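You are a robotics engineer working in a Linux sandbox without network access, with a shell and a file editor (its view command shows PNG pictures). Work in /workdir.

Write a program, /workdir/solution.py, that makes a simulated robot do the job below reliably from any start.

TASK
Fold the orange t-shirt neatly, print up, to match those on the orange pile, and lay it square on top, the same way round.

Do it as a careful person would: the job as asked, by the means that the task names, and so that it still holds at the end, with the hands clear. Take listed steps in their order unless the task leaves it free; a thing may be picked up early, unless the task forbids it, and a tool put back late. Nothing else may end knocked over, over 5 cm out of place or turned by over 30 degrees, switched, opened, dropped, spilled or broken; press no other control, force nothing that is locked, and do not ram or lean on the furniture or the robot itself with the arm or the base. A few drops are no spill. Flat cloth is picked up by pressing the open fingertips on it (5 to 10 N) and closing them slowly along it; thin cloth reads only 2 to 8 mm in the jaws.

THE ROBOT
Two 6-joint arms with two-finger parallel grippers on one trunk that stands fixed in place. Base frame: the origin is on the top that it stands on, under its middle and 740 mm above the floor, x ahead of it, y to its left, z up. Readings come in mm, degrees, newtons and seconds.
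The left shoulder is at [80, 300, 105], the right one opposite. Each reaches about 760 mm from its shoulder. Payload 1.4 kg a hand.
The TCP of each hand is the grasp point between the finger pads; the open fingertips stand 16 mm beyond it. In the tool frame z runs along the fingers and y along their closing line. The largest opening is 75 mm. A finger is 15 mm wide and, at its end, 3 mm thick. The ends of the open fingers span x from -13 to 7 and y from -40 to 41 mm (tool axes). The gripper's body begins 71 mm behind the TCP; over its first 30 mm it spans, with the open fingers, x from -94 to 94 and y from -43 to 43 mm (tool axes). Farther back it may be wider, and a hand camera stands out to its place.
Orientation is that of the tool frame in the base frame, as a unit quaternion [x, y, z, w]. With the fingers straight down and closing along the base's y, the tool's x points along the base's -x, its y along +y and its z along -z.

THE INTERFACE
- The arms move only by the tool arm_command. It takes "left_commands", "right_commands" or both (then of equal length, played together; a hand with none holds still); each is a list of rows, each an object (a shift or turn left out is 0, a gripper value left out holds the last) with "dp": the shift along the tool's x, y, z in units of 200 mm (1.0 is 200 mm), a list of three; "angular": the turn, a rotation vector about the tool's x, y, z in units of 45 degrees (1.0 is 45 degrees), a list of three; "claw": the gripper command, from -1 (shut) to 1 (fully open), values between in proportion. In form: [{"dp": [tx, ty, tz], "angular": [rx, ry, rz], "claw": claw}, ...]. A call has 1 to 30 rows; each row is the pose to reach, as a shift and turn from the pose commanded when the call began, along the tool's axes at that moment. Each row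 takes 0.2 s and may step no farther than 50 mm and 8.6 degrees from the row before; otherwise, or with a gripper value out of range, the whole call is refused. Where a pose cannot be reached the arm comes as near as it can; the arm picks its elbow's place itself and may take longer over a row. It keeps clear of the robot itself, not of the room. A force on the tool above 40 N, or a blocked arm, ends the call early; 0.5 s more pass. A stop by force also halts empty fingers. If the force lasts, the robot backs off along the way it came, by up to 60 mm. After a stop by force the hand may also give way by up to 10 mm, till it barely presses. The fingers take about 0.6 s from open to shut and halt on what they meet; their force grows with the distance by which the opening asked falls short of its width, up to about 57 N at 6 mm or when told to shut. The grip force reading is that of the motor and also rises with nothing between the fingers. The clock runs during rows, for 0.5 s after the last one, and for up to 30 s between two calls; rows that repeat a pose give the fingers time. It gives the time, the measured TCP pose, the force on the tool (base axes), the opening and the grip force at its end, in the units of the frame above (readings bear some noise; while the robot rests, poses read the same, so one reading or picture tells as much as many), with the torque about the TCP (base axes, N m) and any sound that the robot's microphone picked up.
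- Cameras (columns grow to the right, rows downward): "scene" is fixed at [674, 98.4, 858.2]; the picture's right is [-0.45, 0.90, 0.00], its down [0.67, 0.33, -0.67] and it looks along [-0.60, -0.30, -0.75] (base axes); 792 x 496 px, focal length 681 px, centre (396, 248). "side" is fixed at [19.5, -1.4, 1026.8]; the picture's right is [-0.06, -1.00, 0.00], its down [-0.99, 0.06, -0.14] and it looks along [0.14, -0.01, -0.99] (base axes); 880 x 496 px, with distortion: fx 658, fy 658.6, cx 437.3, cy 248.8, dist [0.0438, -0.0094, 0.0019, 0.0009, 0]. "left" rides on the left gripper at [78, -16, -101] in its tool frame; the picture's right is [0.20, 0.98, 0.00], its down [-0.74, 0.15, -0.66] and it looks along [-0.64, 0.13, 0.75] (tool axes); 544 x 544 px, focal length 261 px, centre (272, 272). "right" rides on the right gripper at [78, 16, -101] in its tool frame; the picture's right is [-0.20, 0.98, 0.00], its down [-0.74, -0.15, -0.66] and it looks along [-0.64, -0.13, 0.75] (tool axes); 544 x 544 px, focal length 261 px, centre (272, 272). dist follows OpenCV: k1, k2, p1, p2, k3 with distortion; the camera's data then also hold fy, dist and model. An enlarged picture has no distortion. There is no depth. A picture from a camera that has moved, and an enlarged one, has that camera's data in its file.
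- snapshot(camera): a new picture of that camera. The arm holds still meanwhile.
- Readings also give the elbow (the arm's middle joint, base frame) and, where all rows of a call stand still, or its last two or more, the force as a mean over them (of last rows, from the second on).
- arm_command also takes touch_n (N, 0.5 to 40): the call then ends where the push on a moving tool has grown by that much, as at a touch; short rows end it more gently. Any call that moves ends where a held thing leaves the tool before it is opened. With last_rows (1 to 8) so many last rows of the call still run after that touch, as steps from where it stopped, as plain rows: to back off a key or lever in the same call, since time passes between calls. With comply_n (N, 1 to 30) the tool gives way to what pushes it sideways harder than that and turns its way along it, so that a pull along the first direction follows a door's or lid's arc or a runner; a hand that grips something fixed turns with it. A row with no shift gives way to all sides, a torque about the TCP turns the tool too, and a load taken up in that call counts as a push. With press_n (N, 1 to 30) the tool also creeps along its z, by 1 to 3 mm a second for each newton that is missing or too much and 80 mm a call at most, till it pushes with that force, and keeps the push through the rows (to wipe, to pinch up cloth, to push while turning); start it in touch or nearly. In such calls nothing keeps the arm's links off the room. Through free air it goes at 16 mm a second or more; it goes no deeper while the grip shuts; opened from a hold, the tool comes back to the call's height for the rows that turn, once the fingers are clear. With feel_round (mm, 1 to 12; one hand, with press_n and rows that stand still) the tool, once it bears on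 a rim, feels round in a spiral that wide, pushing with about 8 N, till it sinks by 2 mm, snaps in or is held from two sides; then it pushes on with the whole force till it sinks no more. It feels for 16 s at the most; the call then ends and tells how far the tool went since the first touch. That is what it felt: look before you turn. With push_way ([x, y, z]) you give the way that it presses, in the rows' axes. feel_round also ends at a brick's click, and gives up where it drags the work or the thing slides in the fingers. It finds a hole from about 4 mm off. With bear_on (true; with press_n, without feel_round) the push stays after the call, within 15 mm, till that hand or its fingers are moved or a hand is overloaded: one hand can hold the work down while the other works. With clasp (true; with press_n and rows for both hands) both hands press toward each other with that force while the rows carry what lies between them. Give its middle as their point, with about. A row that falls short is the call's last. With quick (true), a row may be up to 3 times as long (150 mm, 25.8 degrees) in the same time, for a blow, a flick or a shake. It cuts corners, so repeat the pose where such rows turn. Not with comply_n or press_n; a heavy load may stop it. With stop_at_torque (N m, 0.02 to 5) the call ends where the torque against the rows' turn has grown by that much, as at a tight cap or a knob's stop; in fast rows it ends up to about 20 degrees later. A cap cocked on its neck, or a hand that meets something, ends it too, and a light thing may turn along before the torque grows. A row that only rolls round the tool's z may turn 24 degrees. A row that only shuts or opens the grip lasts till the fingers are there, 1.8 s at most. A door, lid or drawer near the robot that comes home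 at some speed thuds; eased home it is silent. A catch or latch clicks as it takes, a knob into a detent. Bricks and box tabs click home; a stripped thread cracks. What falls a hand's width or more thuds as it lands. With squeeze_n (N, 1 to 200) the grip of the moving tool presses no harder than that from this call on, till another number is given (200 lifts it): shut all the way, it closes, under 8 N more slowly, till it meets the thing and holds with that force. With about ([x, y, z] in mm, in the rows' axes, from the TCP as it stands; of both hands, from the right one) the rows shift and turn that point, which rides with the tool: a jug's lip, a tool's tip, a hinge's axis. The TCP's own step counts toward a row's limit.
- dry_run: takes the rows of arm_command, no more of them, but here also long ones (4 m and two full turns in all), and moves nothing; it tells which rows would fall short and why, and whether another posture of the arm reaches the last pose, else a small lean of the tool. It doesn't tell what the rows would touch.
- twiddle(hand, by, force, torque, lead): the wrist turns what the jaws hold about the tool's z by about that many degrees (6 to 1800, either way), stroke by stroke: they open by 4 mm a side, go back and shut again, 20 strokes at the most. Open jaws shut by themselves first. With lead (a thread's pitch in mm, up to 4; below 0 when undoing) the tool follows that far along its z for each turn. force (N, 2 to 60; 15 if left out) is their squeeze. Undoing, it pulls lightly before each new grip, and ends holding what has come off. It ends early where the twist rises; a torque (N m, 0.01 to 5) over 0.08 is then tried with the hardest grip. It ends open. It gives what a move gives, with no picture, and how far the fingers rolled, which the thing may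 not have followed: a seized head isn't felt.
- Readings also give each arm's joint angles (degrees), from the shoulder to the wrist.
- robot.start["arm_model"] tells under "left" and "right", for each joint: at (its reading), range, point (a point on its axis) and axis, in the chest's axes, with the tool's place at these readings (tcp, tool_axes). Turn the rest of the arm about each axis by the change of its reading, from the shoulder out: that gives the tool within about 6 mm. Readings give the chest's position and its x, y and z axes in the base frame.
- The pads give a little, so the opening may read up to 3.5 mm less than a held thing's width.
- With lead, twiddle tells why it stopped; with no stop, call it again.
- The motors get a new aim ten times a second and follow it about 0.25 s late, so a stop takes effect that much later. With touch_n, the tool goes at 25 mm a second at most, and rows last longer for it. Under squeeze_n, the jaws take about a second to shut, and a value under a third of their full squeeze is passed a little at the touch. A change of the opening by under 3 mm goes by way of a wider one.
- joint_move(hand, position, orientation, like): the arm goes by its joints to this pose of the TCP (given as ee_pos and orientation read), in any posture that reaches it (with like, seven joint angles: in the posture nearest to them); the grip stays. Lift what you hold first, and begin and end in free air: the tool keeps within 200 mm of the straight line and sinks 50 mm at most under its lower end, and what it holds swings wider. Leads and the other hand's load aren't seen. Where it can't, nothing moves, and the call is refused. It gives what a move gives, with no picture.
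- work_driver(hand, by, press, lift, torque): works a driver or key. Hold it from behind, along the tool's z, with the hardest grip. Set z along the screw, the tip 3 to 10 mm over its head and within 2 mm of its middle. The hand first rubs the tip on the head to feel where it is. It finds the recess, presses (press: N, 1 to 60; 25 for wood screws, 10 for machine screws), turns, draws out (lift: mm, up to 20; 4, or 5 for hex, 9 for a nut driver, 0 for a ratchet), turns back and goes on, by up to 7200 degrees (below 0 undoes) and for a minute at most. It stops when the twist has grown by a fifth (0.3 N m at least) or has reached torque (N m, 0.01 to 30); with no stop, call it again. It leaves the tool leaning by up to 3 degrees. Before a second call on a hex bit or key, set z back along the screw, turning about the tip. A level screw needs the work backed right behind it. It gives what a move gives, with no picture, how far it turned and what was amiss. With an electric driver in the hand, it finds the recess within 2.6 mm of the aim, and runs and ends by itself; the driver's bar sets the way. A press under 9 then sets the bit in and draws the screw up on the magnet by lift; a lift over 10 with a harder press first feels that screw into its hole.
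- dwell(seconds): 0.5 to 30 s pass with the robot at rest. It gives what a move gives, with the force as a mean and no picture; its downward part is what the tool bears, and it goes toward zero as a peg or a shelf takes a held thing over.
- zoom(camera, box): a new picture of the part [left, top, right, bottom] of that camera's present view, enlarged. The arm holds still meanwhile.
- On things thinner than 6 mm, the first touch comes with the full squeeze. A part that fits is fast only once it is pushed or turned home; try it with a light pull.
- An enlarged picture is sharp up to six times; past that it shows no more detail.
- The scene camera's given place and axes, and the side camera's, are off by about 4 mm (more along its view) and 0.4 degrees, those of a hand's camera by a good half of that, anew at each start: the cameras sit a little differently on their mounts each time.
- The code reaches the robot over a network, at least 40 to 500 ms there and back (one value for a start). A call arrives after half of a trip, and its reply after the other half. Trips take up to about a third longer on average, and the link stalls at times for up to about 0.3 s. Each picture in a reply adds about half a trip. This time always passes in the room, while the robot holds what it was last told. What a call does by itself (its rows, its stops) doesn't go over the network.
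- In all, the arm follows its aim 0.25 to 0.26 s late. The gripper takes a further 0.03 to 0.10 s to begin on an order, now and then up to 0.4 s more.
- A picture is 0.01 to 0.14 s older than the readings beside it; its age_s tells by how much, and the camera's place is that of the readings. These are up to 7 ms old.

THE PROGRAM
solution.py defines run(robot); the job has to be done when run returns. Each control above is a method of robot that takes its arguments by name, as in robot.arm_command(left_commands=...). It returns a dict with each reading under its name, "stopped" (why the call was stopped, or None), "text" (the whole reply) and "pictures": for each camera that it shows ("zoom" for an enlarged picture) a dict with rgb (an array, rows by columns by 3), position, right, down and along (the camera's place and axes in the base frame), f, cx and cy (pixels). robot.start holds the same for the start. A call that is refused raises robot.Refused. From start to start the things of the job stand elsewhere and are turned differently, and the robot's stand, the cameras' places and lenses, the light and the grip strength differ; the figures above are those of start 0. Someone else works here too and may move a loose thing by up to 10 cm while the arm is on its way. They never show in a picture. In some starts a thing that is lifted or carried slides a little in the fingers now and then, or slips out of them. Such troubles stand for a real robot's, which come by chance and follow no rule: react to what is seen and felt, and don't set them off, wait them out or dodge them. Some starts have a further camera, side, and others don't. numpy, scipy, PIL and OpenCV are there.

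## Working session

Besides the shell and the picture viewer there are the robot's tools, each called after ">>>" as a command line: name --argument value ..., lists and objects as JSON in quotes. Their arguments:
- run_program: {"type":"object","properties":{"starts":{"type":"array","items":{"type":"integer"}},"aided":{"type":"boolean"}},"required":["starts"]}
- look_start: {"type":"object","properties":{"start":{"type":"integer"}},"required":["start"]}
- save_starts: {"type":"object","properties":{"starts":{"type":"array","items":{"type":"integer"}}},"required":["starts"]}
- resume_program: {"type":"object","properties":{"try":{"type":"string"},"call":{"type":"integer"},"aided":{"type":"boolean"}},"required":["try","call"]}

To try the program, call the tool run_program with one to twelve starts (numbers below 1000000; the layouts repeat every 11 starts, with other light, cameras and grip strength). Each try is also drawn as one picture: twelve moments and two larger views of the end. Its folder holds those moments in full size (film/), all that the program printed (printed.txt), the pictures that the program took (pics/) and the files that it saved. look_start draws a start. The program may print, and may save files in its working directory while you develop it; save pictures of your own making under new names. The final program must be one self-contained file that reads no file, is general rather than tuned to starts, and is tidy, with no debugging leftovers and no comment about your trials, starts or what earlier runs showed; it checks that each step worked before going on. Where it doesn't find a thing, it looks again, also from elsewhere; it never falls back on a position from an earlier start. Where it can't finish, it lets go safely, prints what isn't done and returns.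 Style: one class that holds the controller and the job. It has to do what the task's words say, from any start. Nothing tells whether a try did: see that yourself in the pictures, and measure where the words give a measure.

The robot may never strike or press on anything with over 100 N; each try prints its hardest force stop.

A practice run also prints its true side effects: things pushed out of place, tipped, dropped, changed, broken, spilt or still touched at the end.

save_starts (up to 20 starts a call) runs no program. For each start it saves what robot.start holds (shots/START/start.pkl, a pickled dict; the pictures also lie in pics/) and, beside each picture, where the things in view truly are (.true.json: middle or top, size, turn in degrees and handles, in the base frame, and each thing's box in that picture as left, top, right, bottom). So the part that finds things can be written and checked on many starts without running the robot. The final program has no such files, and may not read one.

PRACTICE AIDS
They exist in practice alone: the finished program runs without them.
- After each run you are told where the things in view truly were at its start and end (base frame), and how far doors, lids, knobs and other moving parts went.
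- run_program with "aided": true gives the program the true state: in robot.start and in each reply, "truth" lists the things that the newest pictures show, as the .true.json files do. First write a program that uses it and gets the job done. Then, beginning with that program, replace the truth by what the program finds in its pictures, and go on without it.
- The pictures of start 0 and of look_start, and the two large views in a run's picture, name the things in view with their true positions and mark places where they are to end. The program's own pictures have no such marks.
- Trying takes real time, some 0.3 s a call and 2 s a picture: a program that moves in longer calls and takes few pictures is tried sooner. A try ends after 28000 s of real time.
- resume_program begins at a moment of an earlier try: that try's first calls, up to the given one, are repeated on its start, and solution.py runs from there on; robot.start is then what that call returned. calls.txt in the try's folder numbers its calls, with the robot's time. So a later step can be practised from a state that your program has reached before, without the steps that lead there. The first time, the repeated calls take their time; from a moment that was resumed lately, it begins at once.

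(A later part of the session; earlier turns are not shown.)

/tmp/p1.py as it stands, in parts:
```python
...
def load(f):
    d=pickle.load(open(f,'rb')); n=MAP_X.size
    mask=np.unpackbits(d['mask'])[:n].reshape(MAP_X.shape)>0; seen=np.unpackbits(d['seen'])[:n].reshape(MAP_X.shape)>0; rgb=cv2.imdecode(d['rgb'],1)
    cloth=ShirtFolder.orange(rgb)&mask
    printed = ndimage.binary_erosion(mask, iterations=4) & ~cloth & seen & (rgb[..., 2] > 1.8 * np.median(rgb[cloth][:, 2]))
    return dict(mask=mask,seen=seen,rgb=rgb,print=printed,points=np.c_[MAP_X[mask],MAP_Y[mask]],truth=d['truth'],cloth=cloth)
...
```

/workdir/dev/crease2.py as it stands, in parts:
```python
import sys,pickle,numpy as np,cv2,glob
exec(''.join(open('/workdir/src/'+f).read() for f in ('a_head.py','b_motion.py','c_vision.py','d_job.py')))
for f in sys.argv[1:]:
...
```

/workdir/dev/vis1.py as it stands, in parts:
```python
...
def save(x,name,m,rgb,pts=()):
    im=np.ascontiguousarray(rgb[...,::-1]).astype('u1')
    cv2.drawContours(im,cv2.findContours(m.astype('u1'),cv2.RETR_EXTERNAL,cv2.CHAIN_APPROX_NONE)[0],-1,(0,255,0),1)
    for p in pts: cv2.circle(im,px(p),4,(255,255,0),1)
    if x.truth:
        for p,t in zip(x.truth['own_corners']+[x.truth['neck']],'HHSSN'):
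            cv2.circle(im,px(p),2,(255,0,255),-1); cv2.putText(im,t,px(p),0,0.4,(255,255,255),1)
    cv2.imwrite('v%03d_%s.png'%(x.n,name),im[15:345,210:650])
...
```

View /workdir/v/m.jpg

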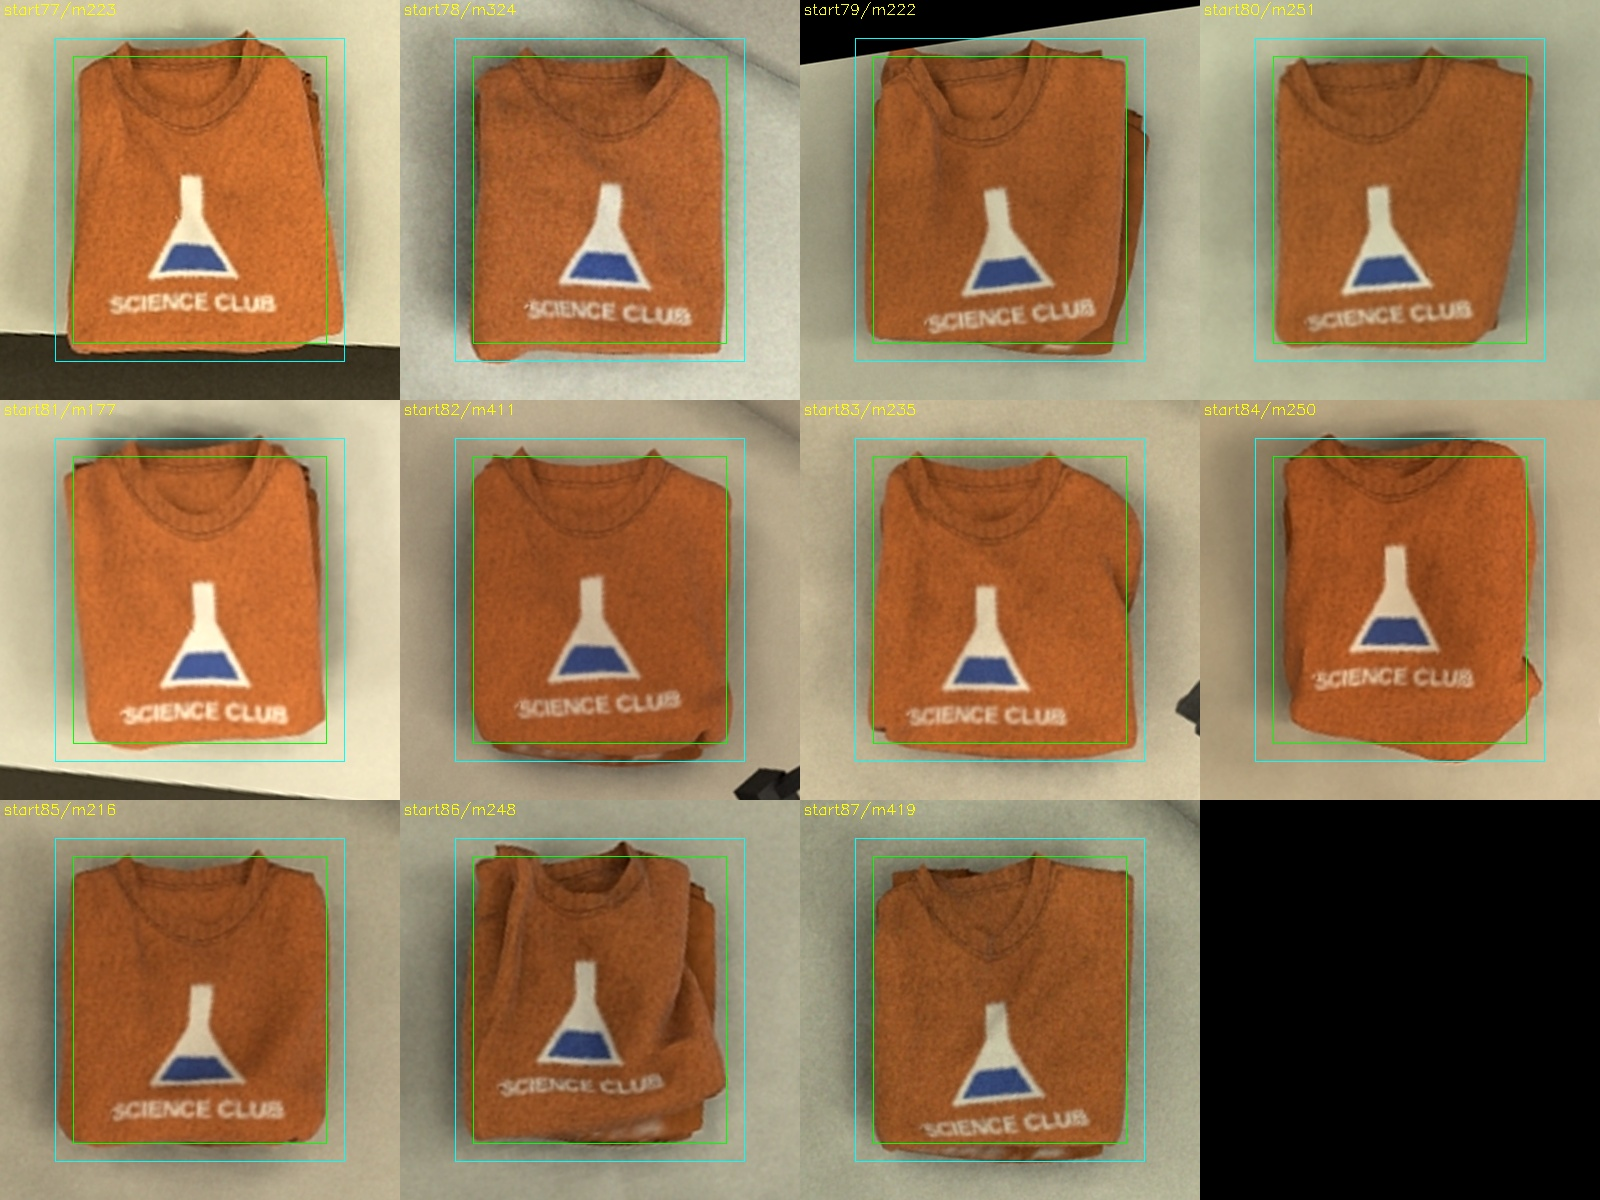

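```bash
cd /workdir; python3 - <<'EOF'
import glob,pickle,cv2,numpy as np
exec(''.join(open('/workdir/src/'+f).read() for f in ('a_head.py','b_motion.py','c_vision.py','d_job.py')))
out=[]
for s in (77,78,79,80,81,82,83,84,85,87):
    f=sorted(glob.glob('runs/040_start%d/h*.pkl'%s))[-2]; d=pickle.load(open(f,'rb')); im=np.clip(d['p']['rgb'][...,::-1]*1.3,0,255).astype('u1')[:330,60:480].copy()
    im=cv2.resize(im,(500,393)); cv2.putText(im,f[-16:-4],(3,14),0,.5,(0,255,255),1); out.append(im)
n=4; out+=[out[0]*0]*(-len(out)%n)
cv2.imwrite('/workdir/v/m.jpg',np.vstack([np.hstack(out[i:i+n]) for i in range(0,len(out),n)]))
EOF
for s in 78 83 82; do echo == $s; sed -n '/SQUARE/,$p' runs/040_start$s/log.txt | grep -vE "swing|read|locate_top|route" | cut -c1-150; done
```

```text
== 78
   SQUARE True [16.5, -7.3, -2.7]
   push -119 249 skew 30 lean -25 from [363.6, -210.0, 29.6]
#326 feel_table/feel_table 5 t=589/3674 r[447, -57, 72] F[0, -1, 3] w74.8 
#327 feel_table/feel_table 2 t=590/3675 r[446, -57, 44] F[0, 0, 2] w74.8 
#328 feel_table/feel_table 2 t=591/3678 r[447, -56, 23] F[0, -1, 2] w74.8 
#329 feel_table/feel_table 1 t=592/3683 r[449, -54, 15] F[0, 0, 6] w74.5 
   floor 1.4
#330 push/push 4 t=593/3691 r[448, -55, 29] F[1, 0, -1] w74.8 
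#331 push/push 3 t=594/3699 r[429, -85, 31] F[5, 4, 1] w74.5 
#332 push/push 3 t=596/3707 r[413, -117, 31] F[4, 3, 2] w74.5 
#333 push/push 3 t=597/3716 r[398, -152, 32] F[4, 4, 2] w74.5 
#334 push/push 3 t=598/3725 r[382, -189, 34] F[5, 4, 3] w74.5 
#335 push/push 3 t=599/3734 r[367, -227, 35] F[4, 3, 1] w74.8 
#336 push/push 3 t=600/3743 r[349, -264, 35] F[6, 2, 2] w74.8 
#337 push/push 3 t=602/3752 r[332, -304, 35] F[8, 2, 0] w74.8 
#338 push/push 4 t=603/3760 r[333, -278, 127] F[0, 0, -1] w74.8 
   located [216.5, -359.2, -3.6]
   push -119 209 skew -25 lean 5 from [216.5, -359.2, -3.6]
#346 feel_table/feel_table 5 t=617/3841 r[305, -199, 72] F[0, 0, 1] w74.8 
#347 feel_table/feel_table 2 t=618/3847 r[306, -199, 45] F[0, 0, 2] w74.8 
#348 feel_table/feel_table 2 t=619/3852 r[308, -198, 35] F[1, 2, 12] w74.5 
#349 feel_table/feel_table 3 t=620/3859 r[316, -194, 119] F[0, 0, -1] w74.8 
   floor None
#351 feel_table/feel_table 5 t=623/3874 r[318, -179, 71] F[0, 0, 2] w74.8 
#352 feel_table/feel_table 2 t=624/3879 r[319, -179, 44] F[1, 0, 1] w74.8 
#353 feel_table/feel_table 2 t=625/3885 r[320, -178, 28] F[0, -1, 5] w74.5 
#354 feel_table/feel_table 1 t=626/3889 r[320, -179, 27] F[2, 3, 15] w74.5 
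   floor 11.4
#355 push/push 4 t=628/3895 r[320, -178, 33] F[0, 1, 0] w74.8 
#356 push/push 4 t=629/3903 r[312, -203, 35] F[4, 5, 5] w74.5 
#357 push/push 4 t=630/3912 r[297, -240, 35] F[4, 6, 7] w74.3 
#358 push/push 4 t=632/3921 r[279, -283, 34] F[5, 5, 6] w74.5 
#359 push/push 4 t=633/3932 r[266, -329, 33] F[7, 3, 4] w74.5 
#360 push/push 4 t=635/3942 r[233, -372, 33] F[5, 2, 5] w74.8 
#361 push/push 4 t=636/3952 r[201, -416, 34] F[4, 3, 7] w74.8 
#362 push/push 4 t=638/3959 r[210, -389, 131] F[0, 0, -2] w74.8 
   located [150.0, -518.9, -34.2]
   push -147 44 skew -23 lean 5 from [150.0, -518.9, -34.2]
#368 feel_table/feel_table 5 t=653/4035 r[288, -427, 70] F[0, -1, 1] w74.8 
#369 feel_table/feel_table 2 t=654/4039 r[288, -428, 42] F[0, 0, 1] w74.8 
#370 feel_table/feel_table 2 t=656/4043 r[291, -428, 36] F[4, 0, 14] w74.5 
#371 feel_table/feel_table 3 t=657/4049 r[300, -431, 118] F[0, 0, -1] w74.8 
   floor None
#373 feel_table/feel_table 5 t=659/4061 r[309, -416, 70] F[0, -1, 2] w74.8 
#374 feel_table/feel_table 2 t=660/4065 r[309, -416, 44] F[1, -1, 1] w74.8 
#375 feel_table/feel_table 2 t=661/4070 r[310, -417, 21] F[0, -1, 1] w74.8 
#376 feel_table/feel_table 1 t=662/4073 r[313, -417, 17] F[0, -1, 9] w74.5 
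   floor 1.1
#377 push/push 4 t=664/4079 r[310, -416, 23] F[0, 0, -1] w74.8 
#378 push/push 3 t=665/4086 r[285, -434, 24] F[6, 0, 0] w74.8 
#379 push/push 3 t=666/4094 r[255, -453, 23] F[5, 0, 1] w74.8 
#380 push/push 3 t=667/4100 r[222, -474, 24] F[4, -1, 0] w74.8 
#381 push/push 4 t=669/4106 r[253, -463, 126] F[0, -1, 0] w74.8 
   located [63.7, -563.3, -44.6]
   push 25 52 skew -19 lean 5 from [63.7, -563.3, -44.6]
#389 feel_table/feel_table 5 t=685/4172 r[-87, -633, 75] F[0, 0, 2] w74.8 
#390 feel_table/feel_table 2 t=686/4176 r[-87, -633, 47] F[0, 0, 1] w74.8 
#391 feel_table/feel_table 2 t=687/4181 r[-88, -634, 26] F[0, 0, 2] w74.8 
#392 feel_table/feel_table 1 t=688/4184 r[-89, -636, 24] F[-2, -3, 10] w74.5 
   floor 9.0
#393 push/push 4 t=689/4190 r[-88, -635, 37] F[0, 0, 0] w74.8 
#394 push/push 4 t=691/4196 r[-49, -612, 30] F[-4, -6, 0] w74.8 
#395 push/push 4 t=692/4205 r[-7, -593, 28] F[-3, -5, 0] w74.8 
#396 push/push 4 t=694/4207 r[-35, -617, 129] F[0, -1, -2] w74.8 
   located [115.4, -551.0, -49.2]
== 83
   SQUARE True [11.9, 6.6, -0.7]
   push -98 188 skew -31 lean 5 from [352.3, -173.4, 22.2]
#237 feel_table/feel_table 5 t=421/2498 r[375, -8, 75] F[0, 0, 1] w74.6 
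#238 feel_table/feel_table 2 t=422/2500 r[375, -7, 49] F[0, 0, 1] w74.6 
#239 feel_table/feel_table 2 t=423/2507 r[375, -7, 28] F[0, 0, 3] w74.6 
#240 feel_table/feel_table 1 t=424/2514 r[375, -6, 26] F[2, 3, 9] w74.6 
   floor 10.4
#241 push/push 5 t=426/2527 r[374, -7, 43] F[-3, -2, -1] w74.6 
#242 push/push 4 t=427/2538 r[368, -46, 34] F[5, 7, 1] w74.6 
#243 push/push 4 t=429/2554 r[363, -90, 35] F[4, 5, 2] w74.6 
#244 push/push 4 t=430/2573 r[356, -133, 33] F[4, 5, 1] w74.6 
#245 push/push 4 t=432/2593 r[348, -182, 32] F[4, 3, 1] w74.6 
#246 push/push 4 t=433/2615 r[342, -227, 31] F[5, 2, 1] w74.6 
#247 push/push 4 t=435/2627 r[353, -199, 132] F[1, -1, -2] w74.6 
   located [314.2, -380.7, 16.5]
   push -91 91 skew -18 lean 5 from [314.2, -380.7, 16.5]
#253 feel_table/feel_table 5 t=448/2638 r[318, -220, 70] F[0, -1, 2] w74.6 
#254 feel_table/feel_table 2 t=449/2639 r[316, -220, 43] F[0, 0, 2] w74.6 
#255 feel_table/feel_table 2 t=450/2640 r[317, -219, 22] F[0, 0, 1] w74.6 
#256 feel_table/feel_table 1 t=451/2641 r[319, -219, 19] F[-1, 3, 14] w74.4 
   floor 3.6
#257 push/push 4 t=452/2642 r[316, -221, 25] F[-1, 0, -1] w74.6 
#258 push/push 3 t=454/2653 r[315, -261, 27] F[2, 3, 0] w74.6 
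#259 push/push 3 t=455/2668 r[315, -305, 26] F[3, 2, 0] w74.6 
#260 push/push 3 t=456/2684 r[314, -351, 27] F[3, 2, 1] w74.6 
#261 push/push 4 t=458/2687 r[323, -317, 125] F[1, 0, -1] w74.6 
   located [327.3, -495.2, 18.7]
   push -160 144 skew 0 lean -15 from [327.3, -495.2, 18.7]
#267 feel_table/feel_table 5 t=469/2696 r[474, -443, 60] F[5, -1, 1] w74.6 
#268 feel_table/feel_table 2 t=470/2696 r[476, -444, 39] F[3, -2, 1] w74.6 
#269 feel_table/feel_table 2 t=471/2698 r[477, -444, 21] F[2, -1, 2] w74.6 
#270 feel_table/feel_table 1 t=472/2699 r[479, -445, 19] F[5, -1, 9] w74.6 
   floor 4.0
#271 push/push 5 t=474/2700 r[477, -444, 35] F[0, 0, 0] w74.6 
#272 push/push 4 t=476/2709 r[440, -453, 33] F[6, -2, 1] w74.6 
#273 push/push 4 t=477/2724 r[407, -470, 36] F[6, 0, 4] w74.6 
#274 push/push 4 t=478/2739 r[367, -489, 38] F[6, 0, 4] w74.6 
#275 push/push 4 t=480/2757 r[329, -508, 40] F[6, -1, 5] w74.6 
#276 push/push 4 t=482/2767 r[343, -496, 126] F[1, 0, -1] w74.6 
   located [178.8, -550.3, 18.5]
== 82
   SQUARE True [18.4, 1.7, -1.2]
   push -52 46 skew 5 lean 5 from [359.5, -189.2, 31.7]
#413 feel_table/feel_table 5 t=898/4498 r[268, -71, 73] F[0, 0, 2] w74.7 
#414 feel_table/feel_table 2 t=900/4499 r[268, -70, 45] F[0, 0, 2] w74.7 
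#415 feel_table/feel_table 2 t=901/4500 r[268, -69, 24] F[0, 0, 2] w74.7 
#416 feel_table/feel_table 1 t=902/4500 r[270, -67, 19] F[0, 1, 9] w74.7 
   floor 3.3
#417 push/push 4 t=904/4501 r[266, -72, 26] F[0, -1, -1] w74.7 
#418 push/push 3 t=905/4503 r[292, -102, 26] F[3, 4, 0] w74.7 
#419 push/push 3 t=907/4512 r[318, -133, 25] F[2, 5, 0] w74.7 
#420 push/push 4 t=909/4519 r[306, -106, 126] F[1, 0, 0] w74.7 
   located [377.4, -222.8, 27.0]
   push -121 207 skew 31 lean -10 from [377.4, -222.8, 27.0]
#426 feel_table/feel_table 5 t=920/4529 r[468, -69, 72] F[-4, -2, 0] w74.7 
#427 feel_table/feel_table 2 t=922/4530 r[467, -69, 44] F[2, 1, 1] w74.7 
#428 feel_table/feel_table 2 t=923/4531 r[468, -68, 24] F[1, 1, 1] w74.7 
#429 feel_table/feel_table 1 t=924/4532 r[470, -67, 16] F[2, 2, 6] w74.6 
   floor 1.1
#430 push/push 4 t=926/4534 r[471, -67, 40] F[-2, -1, 0] w74.7 
#431 push/push 3 t=927/4539 r[448, -99, 30] F[7, 4, 1] w74.7 
#432 push/push 3 t=929/4551 r[431, -134, 27] F[5, 4, 1] w74.7 
#433 push/push 3 t=931/4563 r[414, -169, 27] F[5, 3, 2] w74.7 
#434 push/push 3 t=932/4574 r[391, -203, 27] F[5, 3, 1] w74.8 
#435 push/push 3 t=934/4583 r[370, -239, 26] F[5, 2, 0] w74.8 
#436 push/push 3 t=935/4592 r[349, -276, 25] F[6, 2, 2] w74.8 
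#437 push/push 4 t=937/4597 r[367, -252, 124] F[0, 0, -2] w74.7 
   located [244.7, -378.3, 14.6]
   push -80 128 skew -5 lean 5 from [244.7, -378.3, 14.6]
#443 feel_table/feel_table 5 t=952/4632 r[215, -220, 68] F[0, -1, 2] w74.7 
#444 feel_table/feel_table 2 t=954/4634 r[215, -220, 41] F[0, 0, 2] w74.7 
#445 feel_table/feel_table 2 t=955/4641 r[218, -219, 22] F[0, 0, 4] w74.7 
#446 feel_table/feel_table 1 t=956/4647 r[218, -219, 18] F[-1, 2, 19] w74.6 
   floor 2.8
#447 push/push 4 t=958/4658 r[216, -219, 26] F[0, 0, -1] w74.7 
#448 push/push 3 t=959/4667 r[222, -259, 27] F[1, 2, 0] w74.7 
#449 push/push 3 t=961/4677 r[222, -299, 26] F[-4, 3, 1] w74.7 
#450 push/push 3 t=962/4687 r[227, -338, 27] F[-4, 5, 4] w74.7 
#451 push/push 3 t=964/4698 r[234, -376, 27] F[-2, 3, 2] w74.7 
#452 push/push 4 t=966/4707 r[249, -358, 126] F[0, -1, -1] w74.7 
   located [288.6, -502.4, 41.8]
   push -149 110 skew -11 lean 0 from [288.6, -502.4, 41.8]
#458 feel_table/feel_table 5 t=977/4716 r[429, -418, 74] F[0, 0, 1] w74.7 
#459 feel_table/feel_table 2 t=978/4716 r[429, -418, 46] F[0, 0, 2] w74.7 
#460 feel_table/feel_table 2 t=980/4717 r[431, -419, 25] F[0, 0, 1] w74.7 
#461 feel_table/feel_table 1 t=981/4717 r[432, -419, 16] F[0, -1, 5] w74.7 
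   floor 0.3
#462 push/push 4 t=983/4718 r[429, -418, 29] F[0, 0, 0] w74.7 
#463 push/push 3 t=984/4723 r[403, -433, 26] F[7, 0, 1] w74.7 
#464 push/push 3 t=986/4733 r[373, -454, 26] F[6, 0, 2] w74.7 
#465 push/push 3 t=987/4742 r[341, -474, 24] F[7, 0, 1] w74.7 
#466 push/push 3 t=989/4751 r[308, -493, 23] F[6, -3, 0] w74.7 
#467 push/push 4 t=991/4757 r[337, -481, 120] F[0, 0, -1] w74.7 
   located [180.8, -561.6, 39.5]
```

View /workdir/v/m.jpg

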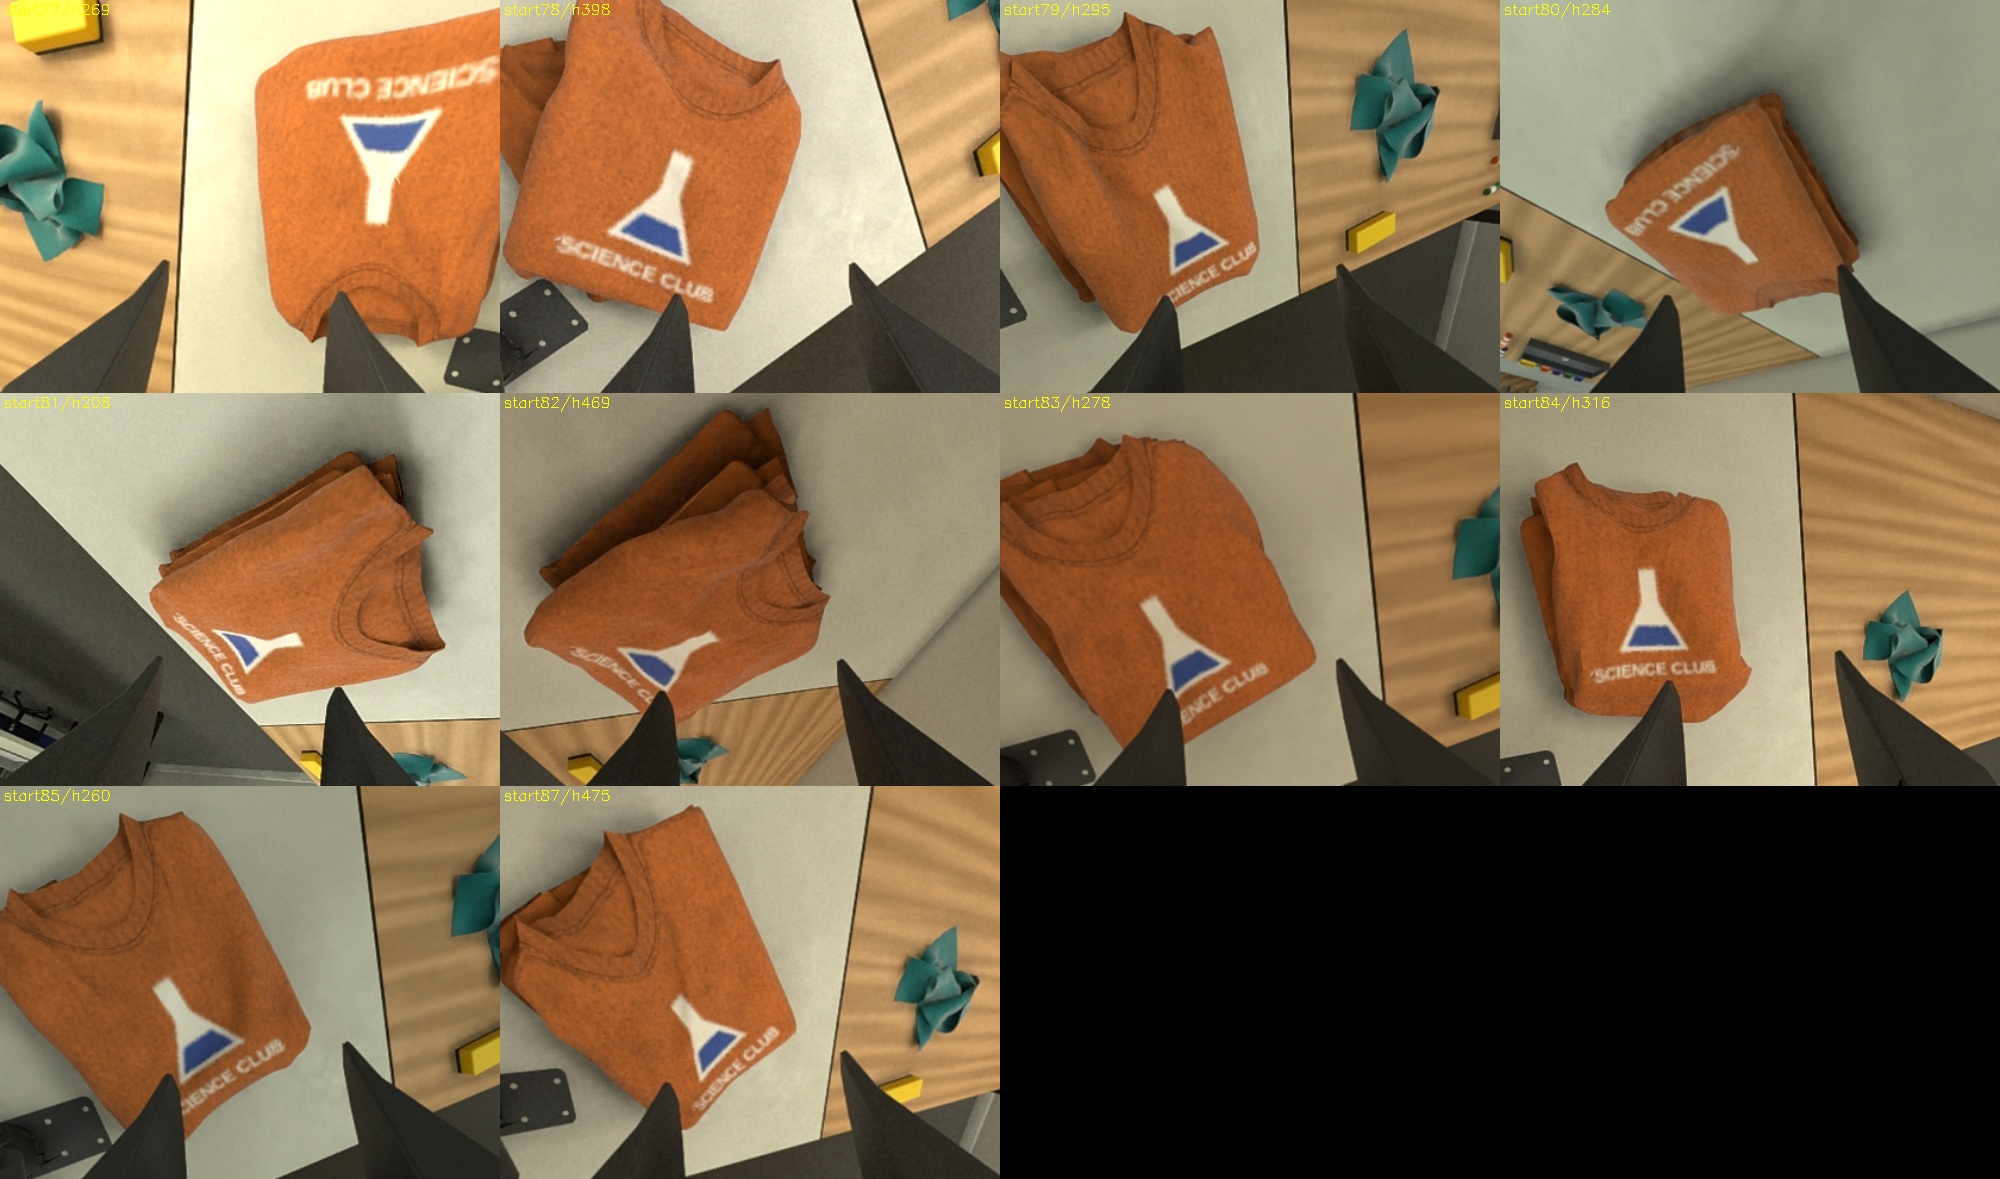

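```bash
cd /workdir; ls runs/040_start83 | grep -vE '^(h|v|a|m)[0-9]'; ls runs/040_start83/film | tail -5; for s in 77 78 79 80 81 82 83 84 85 87; do echo == $s $(grep edge runs/040_start$s/log.txt); python3 - <<EOF
import re
L=open('runs/040_start$s/log.txt').read().split('\n'); cur=None
for l in L:
    if 'SQUARE' in l: print('  --')
    if l.startswith('   push'): cur=[l.strip()[5:]]; z=[]
    if cur and 'floor' in l: cur.append(l.strip()[5:])
    if cur and 'push/push' in l: z.append(int(re.search(r'[lr]\[.*?, .*?, (.*?)\]',l).group(1)))
    if cur and 'located' in l: print('  ',*cur,z[1:-1],'->',l.strip()[8:]); cur=None
EOF
done
```

```text
calls.txt
film
film.png
log.txt
pics
printed.txt
solution.py
07_231s.png
08_312s.png
09_396s.png
10_438s.png
11_495s.png
== 77 edge 452.0 inf [194.7, 526.0, -177.7] 1 -1
   2 64 skew 0 lean 5 from [199.9, 520.4, -177.3]  5.1 [28, 29, 28] -> [273.1, 523.8, -177.3]
   -80 216 skew 6 lean 5 from [273.1, 523.8, -177.3]  6.7 [33, 28, 29, 29, 29, 29] -> [307.0, 310.7, -173.6]
   -80 177 skew 3 lean 5 from [307.0, 310.7, -173.6]  0.8 [26, 28, 27, 27, 27] -> [321.6, 134.8, -175.3]
  --
   99 216 skew 4 lean 5 from [321.6, 134.8, -175.3]  5.6 [32, 28, 28, 26, 26, 27] -> [304.1, 347.7, -181.2]
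   113 189 skew 24 lean 5 from [304.1, 347.7, -181.2]  1.9 [26, 26, 26, 26, 26] -> [255.8, 527.9, -180.9]
   175 55 skew -3 lean 5 from [255.8, 527.9, -180.9]  2.7 [30, 26, 26] -> [199.2, 520.3, -173.0]
== 78 edge 542.0 542.0 [114.9, -546.4, 32.3] -1 -1
   -29 50 skew 27 lean 5 from [110.2, -539.8, 32.6]  3.7 [26, 28] -> [150.0, -570.2, 29.0]
   53 202 skew 24 lean 5 from [150.0, -570.2, 29.0]  8.3 [32, 31, 30, 29, 29, 29] -> [293.8, -453.4, 32.6]
   94 149 skew -27 lean 5 from [293.8, -453.4, 32.6]  3.5 [29, 28, 26, 23, 24] -> [245.2, -325.7, 38.6]
   53 174 skew 15 lean 5 from [245.2, -325.7, 38.6]  1.0 [27, 27, 27, 27, 28] -> [363.6, -210.0, 29.6]
  --
   -119 249 skew 30 lean -25 from [363.6, -210.0, 29.6]  1.4 [31, 31, 32, 34, 35, 35, 35] -> [216.5, -359.2, -3.6]
   -119 209 skew -25 lean 5 from [216.5, -359.2, -3.6]  None  11.4 [35, 35, 34, 33, 33, 34] -> [150.0, -518.9, -34.2]
   -147 44 skew -23 lean 5 from [150.0, -518.9, -34.2]  None  1.1 [24, 23, 24] -> [63.7, -563.3, -44.6]
   25 52 skew -19 lean 5 from [63.7, -563.3, -44.6]  9.0 [30, 28] -> [115.4, -551.0, -49.2]
== 79 edge 600.0 600.0 [136.2, -547.3, 2.8] -1 -1
   9 175 skew 7 lean 5 from [131.6, -553.8, 2.8]  4.4 [29, 30, 33, 35, 37] -> [296.6, -531.6, 6.1]
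   85 213 skew -10 lean 0 from [296.6, -531.6, 6.1]  None  5.7 [36, 37, 37, 37, 36, 35, 35] -> [315.5, -325.8, 0.6]
   85 181 skew -4 lean 5 from [315.5, -325.8, 0.6]  1.8 [34, 34, 34, 34, 33] -> [351.2, -150.3, -6.9]
  --
   -101 222 skew -4 lean 5 from [351.2, -150.3, -6.9]  4.0 [36, 33, 32, 31, 29, 31] -> [338.3, -376.0, 3.6]
   -108 179 skew -21 lean 5 from [338.3, -376.0, 3.6]  1.1 [34, 30, 31, 30, 32] -> [330.6, -569.3, 2.2]
   175 199 skew -6 lean -20 from [330.6, -569.3, 2.2]  None  None  None [] -> [332.3, -567.8, 2.8]
   175 201 skew -7 lean -20 from [332.3, -567.8, 2.8]  1.7 [30, 30, 33, 31, 29, 30] -> [134.3, -568.6, 6.8]
== 80 edge 610.0 610.0 [187.5, -601.2, -15.3] -1 -1
   74 251 skew 0 lean 0 from [191.9, -597.1, -15.9]  8.8 [36, 33, 30, 29, 32, 31, 32] -> [251.1, -346.7, -10.2]
   67 202 skew -12 lean 5 from [251.1, -346.7, -10.2]  3.9 [32, 31, 28, 28, 28, 26] -> [289.6, -143.5, -10.9]
   -15 43 skew -4 lean 5 from [289.6, -143.5, -10.9]  2.0 [27, 26] -> [330.3, -156.2, -12.1]
  --
   -105 254 skew -3 lean 5 from [330.3, -156.2, -12.1]  1.7 [29, 26, 24, 25, 23, 23, 25] -> [283.0, -406.9, -18.4]
   -112 210 skew -4 lean 5 from [283.0, -406.9, -18.4]  -1.9 [23, 22, 20, 24, 23, 24] -> [199.4, -617.3, -21.1]
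== 81 edge 500.0 inf [262.6, 509.6, -175.0] 1 -1
   -78 205 skew 7 lean 5 from [268.4, 503.8, -175.5]  2.0 [27, 24, 25, 25, 25, 25] -> [310.9, 302.1, -170.5]
   -85 168 skew -5 lean 5 from [310.9, 302.1, -170.5]  -0.2 [23, 26, 23, 24, 24] -> [324.3, 133.7, -171.6]
  --
   101 205 skew 3 lean 5 from [324.3, 133.7, -171.6]  4.0 [30, 26, 26, 24, 24, 25] -> [305.1, 326.5, -179.9]
   101 180 skew 11 lean 5 from [305.1, 326.5, -179.9]  1.7 [25, 25, 25, 25, 25] -> [283.2, 501.1, -181.3]
== 82 edge 598.0 598.0 [190.6, -545.9, 30.6] -1 -1
   44 166 skew 14 lean 5 from [189.0, -550.6, 30.5]  8.8 [32, 31, 31, 30, 32] -> [311.6, -456.8, 31.6]
   44 139 skew 12 lean 5 from [311.6, -456.8, 31.6]  4.3 [27, 29, 28, 28] -> [415.2, -382.3, 34.4]
   106 199 skew -17 lean -5 from [415.2, -382.3, 34.4]  2.3 [31, 30, 29, 30, 28, 29] -> [334.2, -208.9, 37.7]
   51 31 skew 13 lean 5 from [334.2, -208.9, 37.7]  1.0 [24, 25] -> [359.5, -189.2, 31.7]
  --
   -52 46 skew 5 lean 5 from [359.5, -189.2, 31.7]  3.3 [26, 25] -> [377.4, -222.8, 27.0]
   -121 207 skew 31 lean -10 from [377.4, -222.8, 27.0]  1.1 [30, 27, 27, 27, 26, 25] -> [244.7, -378.3, 14.6]
   -80 128 skew -5 lean 5 from [244.7, -378.3, 14.6]  2.8 [27, 26, 27, 27] -> [288.6, -502.4, 41.8]
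   -149 110 skew -11 lean 0 from [288.6, -502.4, 41.8]  0.3 [26, 26, 24, 23] -> [180.8, -561.6, 39.5]
== 83 edge 606.0 606.0 [186.9, -555.9, 18.0] -1 -1
   33 135 skew 14 lean 5 from [193.1, -549.2, 19.0]  5.0 [27, 29, 31, 33] -> [313.0, -491.3, 20.4]
   81 172 skew -29 lean 5 from [313.0, -491.3, 20.4]  0.1 [26, 28, 29, 26, 24] -> [304.2, -332.3, 25.4]
   33 94 skew 7 lean 5 from [304.2, -332.3, 25.4]  3.3 [26, 27, 27] -> [396.3, -290.2, 21.2]
   116 119 skew 4 lean 5 from [396.3, -290.2, 21.2]  -0.0 [26, 27, 26, 26] -> [352.3, -173.4, 22.2]
  --
   -98 188 skew -31 lean 5 from [352.3, -173.4, 22.2]  10.4 [34, 35, 33, 32, 31] -> [314.2, -380.7, 16.5]
   -91 91 skew -18 lean 5 from [314.2, -380.7, 16.5]  3.6 [27, 26, 27] -> [327.3, -495.2, 18.7]
   -160 144 skew 0 lean -15 from [327.3, -495.2, 18.7]  4.0 [33, 36, 38, 40] -> [178.8, -550.3, 18.5]
== 84 edge 598.0 598.0 [218.6, -553.1, -2.1] -1 -1
   73 221 skew -14 lean 5 from [226.7, -544.4, -2.2]  1.2 [28, 27, 30, 28, 26, 26] -> [271.5, -334.8, 4.9]
   73 188 skew -21 lean 5 from [271.5, -334.8, 4.9]  -0.5 [24, 25, 22, 21, 20] -> [287.6, -136.6, 6.4]
   -16 45 skew -22 lean 5 from [287.6, -136.6, 6.4]  9.6 [23, 22] -> [309.0, -144.6, 3.8]
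   -9 22 skew -12 lean 5 from [309.0, -144.6, 3.8]  10.0 [26, 27] -> [340.1, -143.9, 2.8]
  --
   -106 228 skew -18 lean 5 from [340.1, -143.9, 2.8]  2.2 [23, 22, 23, 24, 24, 25] -> [292.1, -386.0, -5.7]
   -113 171 skew -17 lean 5 from [292.1, -386.0, -5.7]  4.4 [24, 26, 27, 26, 27] -> [236.3, -568.0, -5.3]
   87 23 skew 3 lean 0 from [236.3, -568.0, -5.3]  1.8 [31, 28] -> [235.3, -565.3, -5.7]
   87 20 skew 3 lean 0 from [235.3, -565.3, -5.7]  3.0 [32, 29] -> [235.3, -564.4, -5.2]
== 85 edge 604.0 604.0 [167.7, -512.5, 20.3] -1 -1
   20 124 skew 0 lean 5 from [164.9, -500.6, 20.4]  4.3 [28, 28, 27, 27] -> [275.3, -458.6, 24.8]
   27 139 skew 2 lean 5 from [275.3, -458.6, 24.8]  2.8 [26, 27, 28, 26] -> [396.7, -407.6, 25.2]
   103 122 skew -11 lean 0 from [396.7, -407.6, 25.2]  0.7 [29, 28, 29, 29] -> [369.9, -287.9, 25.1]
   103 99 skew -11 lean 5 from [369.9, -287.9, 25.1]  -0.8 [25, 24, 21] -> [343.1, -187.7, 26.4]
  --
   -97 144 skew -34 lean 5 from [343.1, -187.7, 26.4]  3.2 [28, 28, 24, 26] -> [328.3, -322.4, 21.2]
   -97 124 skew -28 lean 5 from [328.3, -322.4, 21.2]  1.3 [25, 25, 24, 24] -> [327.6, -439.0, 21.0]
   -152 172 skew 6 lean -15 from [327.6, -439.0, 21.0]  2.4 [32, 34, 31, 30, 30] -> [158.6, -514.0, 25.4]
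== 87 edge 602.0 602.0 [169.8, -563.7, 30.1] -1 -1
   46 183 skew 14 lean 5 from [175.1, -551.1, 32.8]  11.0 [35, 37, 39, 41, 42] -> [302.3, -424.3, 37.6]
   39 142 skew 2 lean 5 from [302.3, -424.3, 37.6]  7.1 [29, 32, 31, 31] -> [428.0, -322.8, 35.0]
   108 146 skew -16 lean -10 from [428.0, -322.8, 35.0]  3.8 [31, 34, 32, 31, 31] -> [357.7, -190.9, 38.0]
  --
   -85 99 skew -33 lean 5 from [357.7, -190.9, 38.0]  2.8 [29, 27, 26] -> [376.4, -296.2, 29.5]
   -126 178 skew 24 lean -15 from [376.4, -296.2, 29.5]  4.8 [31, 32, 32, 31, 31] -> [263.1, -438.8, 35.2]
   -126 142 skew 18 lean 5 from [263.1, -438.8, 35.2]  -1.9 [23, 22, 23, 24] -> [144.5, -541.5, 37.6]
   11 28 skew -25 lean 5 from [144.5, -541.5, 37.6]  10.0 [28, 29] -> [169.0, -533.3, 40.0]
```

```bash
cd /workdir; for s in 86 88; do echo == $s; grep -E "TROUBLE|NOTE|fit|span|look|SQUARE|NOPINCH|creases|print " runs/040_start$s/log.txt | grep -v "look open_out" | cut -c1-170; done
```

```text
== 86
#11 overlook/swing 19 t=17/11 r[155, -500, 223] F[0, 0, 1] w75.0 
   look take_ends area 58448 print 68
   span 460.4
   fit 180 [355.5, -4.9, 185.9] 274.8 42.3 53.7
   span 446.0
   fit 180 [456.2, 29.6, 194.9] 185.8 66.8 57.9
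   span 555.1
   fit 180 [483.2, -0.3, 178.7] 180.3 17.0 81.3
   TROUBLE prepare the shirt slipped from a hand
   look take_ends area 56468 print 91
   span 441.5
   fit 180 [372.8, -4.1, 171.6] 278.1 62.4 68.9
   span 304.1
   fit 180 [490.7, 2.8, 181.1] 96.2 25.4 69.0
   look turn_hem_up area 71868 print 0
   NOTE fold turn_hem_up up False lower 0.0 lie [490.7, 2.8, 181.1] slope -3.7 top -10.1 bottom 221.9 wavy 2.8 across -182.9 192.7
   span 319.1
   look measure area 86244 print 1103
   NOTE fold measure up False lower 0.0 lie [249.1, -12.3, -17.4] slope -0.0 top -23.4 bottom 223.3 wavy 1.4 across -225.5 231.0
   NOTE hold {'left': (80, -1, [1, -13]), 'right': (-108, 0, [2, -15])}
   look measure area 62988 print 1151
   NOTE fold measure up False lower 0.0 lie [356.1, 237.3, 275.5] slope -0.0 top -23.2 bottom 218.2 wavy 3.1 across -116.8 188.5
#164 overlook/swing 20 t=384/2654 r[115, -509, 296] F[0, 0, 4] w74.8 
#177 overlook/swing 7 t=408/2677 r[116, -610, 287] F[1, 2, -5] w74.8 
#193 overlook/swing 7 t=435/2705 r[243, -423, 261] F[0, 0, 2] w74.8 
#209 overlook/swing 22 t=467/2734 r[229, -273, 222] F[1, -1, 3] w74.8 
   look measure area 62972 print 1150
   NOTE fold measure up False lower 0.0 lie [356.5, 237.3, 275.3] slope 0.1 top -23.2 bottom 218.2 wavy 3.3 across -116.5 191.8
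   NOTE hold {'left': (77, -1, [1, -4]), 'right': (-102, -1, [3, -7])}
   print [22.0, 26.0, 4.5] 0.3
   print [0.0, 0.0, 0.0] 0.0
   creases 45.0
   NOTE lie 45.0 [22.0, 26.0, 4.5] [336.8, -198.8, -16.9]
#242 overlook/swing 9 t=539/3065 r[223, -284, 220] F[0, -1, 2] w75.0 
   print [24.0, 28.0, 8.5] 0.6
   print [28.0, 24.0, 4.5] 0.5
   creases 26.0
   NOTE lie 28.0 [22.0, 25.0, 10.6] [336.8, -198.8, -16.9] [26.6, 24.2, -2.7]
   SQUARE False [33.7, 15.8, -2.7]
   look clear_pile area 424 print 0
#262 overlook/swing 9 t=584/3221 r[226, -285, 224] F[1, 0, 2] w75.0 
#278 overlook/swing 28 t=614/3244 r[216, -458, 259] F[1, -2, 3] w75.0 
#294 overlook/swing 16 t=645/3266 r[89, -467, 223] F[0, 0, 4] w75.0 
#307 overlook/swing 22 t=669/3284 r[53, -524, 258] F[-1, -2, 3] w75.0 
   look take_ends area 38112 print 941
   look take_ends area 54168 print 570
   look take_ends area 68320 print 1133
   span 474.5
   fit 180 [660.6, 44.7, 181.0] 13.0 50.1 214.0
   span 531.6
   fit 180 [480.7, -30.1, 180.1] 194.5 25.3 76.3
== 88
#11 overlook/swing 17 t=13/9 l[202, 469, 260] F[1, 1, 3] w74.9 
   look take_ends area 36184 print 0
   look take_ends area 61468 print 713
   span 550.0
   fit 180 [340.8, -10.3, 178.4] 295.3 72.7 39.1
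   TROUBLE prepare a move ended early (stopped in row 8 (right hand): the held thing left the tool; the commanded pose is now the measured one)
   look take_ends area 36848 print 12
   span 436.2
   fit 180 [596.3, 59.2, 189.5] 12.9 19.9 60.3
   span 370.6
   fit 180 [513.8, -8.9, 180.8] 52.0 10.0 56.3
   look find_middle area 127760 print 1250
   span 319.7
   look measure area 85632 print 1179
   NOTE fold measure up True lower 0.0 lie [395.8, 84.6, 199.7] slope 0.0 top -18.9 bottom 234.2 wavy 1.3 across -187.0 215.2
   NOTE hold {'left': (86, 3, [6, 10]), 'right': (-107, 1, [1, -10])}
   TROUBLE prepare the right hand cannot reach [ 214. -259.  307.   90.   48.   37.    0.]
   look take_ends area 41720 print 0
   look take_ends area 60604 print 0
   span 483.0
   fit 180 [351.5, 24.5, 182.1] 281.2 56.2 36.9
   span 289.4
   fit 180 [544.7, -56.2, 176.1] 15.1 67.0 182.2
   span 473.2
   fit 180 [285.8, 47.0, 181.2] 309.2 87.6 60.1
   span 318.1
   fit 180 [475.5, 2.8, 177.4] 77.2 41.1 101.1
   span 486.5
   fit 180 [499.8, 2.8, 179.3] 99.7 39.0 135.8
   span 512.0
   fit 180 [582.1, 1.0, 181.8] 30.5 15.4 92.8
   span 362.0
   fit 180 [554.2, -0.3, 178.8] 5.9 6.9 55.0
   look turn_hem_up area 75684 print 0
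   NOTE fold turn_hem_up up False lower 0.0 lie [497.0, -0.3, 178.8] slope -2.9 top 28.0 bottom 232.9 wavy 1.4 across -205.4 209.0
   span 315.2
   look measure area 88628 print 1251
   NOTE fold measure up False lower 0.0 lie [195.6, -16.0, -22.3] slope 0.1 top -21.8 bottom 240.5 wavy 1.1 across -209.0 210.0
   TROUBLE prepare the shirt did not fold neatly in half
   span 352.3
   fit 180 [278.8, 11.3, 183.4] 269.0 28.7 19.7
   span 316.5
   fit 180 [238.4, -8.1, 177.5] 303.0 23.3 74.6
   span 467.2
   fit 180 [321.0, 3.0, 182.6] 250.9 92.4 25.5
   span 411.8
   fit 180 [589.5, 8.9, 183.9] 3.6 66.0 60.2
   NOPINCH ({'left': (array([ 397.42616284, -222.47486094]), np.float64(126.96662487765057))},)
   look take_ends area 58736 print 0
   span 511.9
   fit 180 [572.4, 49.5, 177.1] 56.9 79.7 98.2
   span 352.5
   fit 180 [499.5, -17.4, 177.5] 42.6 11.3 57.8
   look turn_hem_up area 77152 print 0
   NOTE fold turn_hem_up up False lower -6.7 lie [497.0, -17.4, 177.5] slope -1.7 top 27.5 bottom 244.5 wavy 4.3 across -225.2 209.4
   span 324.3
   look measure area 86520 print 868
   NOTE fold measure up False lower -6.7 lie [233.5, -26.3, -24.6] slope 0.0 top -41.9 bottom 196.9 wavy 3.7 across -194.8 212.9
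   TROUBLE prepare the shirt did not fold neatly in half
   look take_ends area 42516 print 229
   look take_ends area 59984 print 6
   span 459.5
   fit 180 [632.0, 3.8, 184.1] 5.4 42.9 97.6
```

```bash
cd /workdir; python3 - <<'EOF'
from PIL import Image
import glob
for s in (82,83,85,87):
    im=Image.open('runs/040_start%d/film.png'%s); print(im.size, Image.open(sorted(glob.glob('runs/040_start%d/film/*'%s))[-1]).size)
ims=[Image.open('runs/040_start%d/film.png'%s).convert('RGB') for s in (82,83,85,87)]
W,H=ims[0].size
h=int(H*.42)
out=Image.new('RGB',(W,h*4))
for k,im in enumerate(ims): out.paste(im.crop((0,im.size[1]-h,W,im.size[1])),(0,k*h))
out.save('v/m.jpg',quality=92); print(out.size)
EOF
```

```text
(1280, 1000) (640, 400)
(1280, 1000) (640, 400)
(1280, 1000) (640, 400)
(1280, 1000) (640, 400)
(1280, 1680)
```

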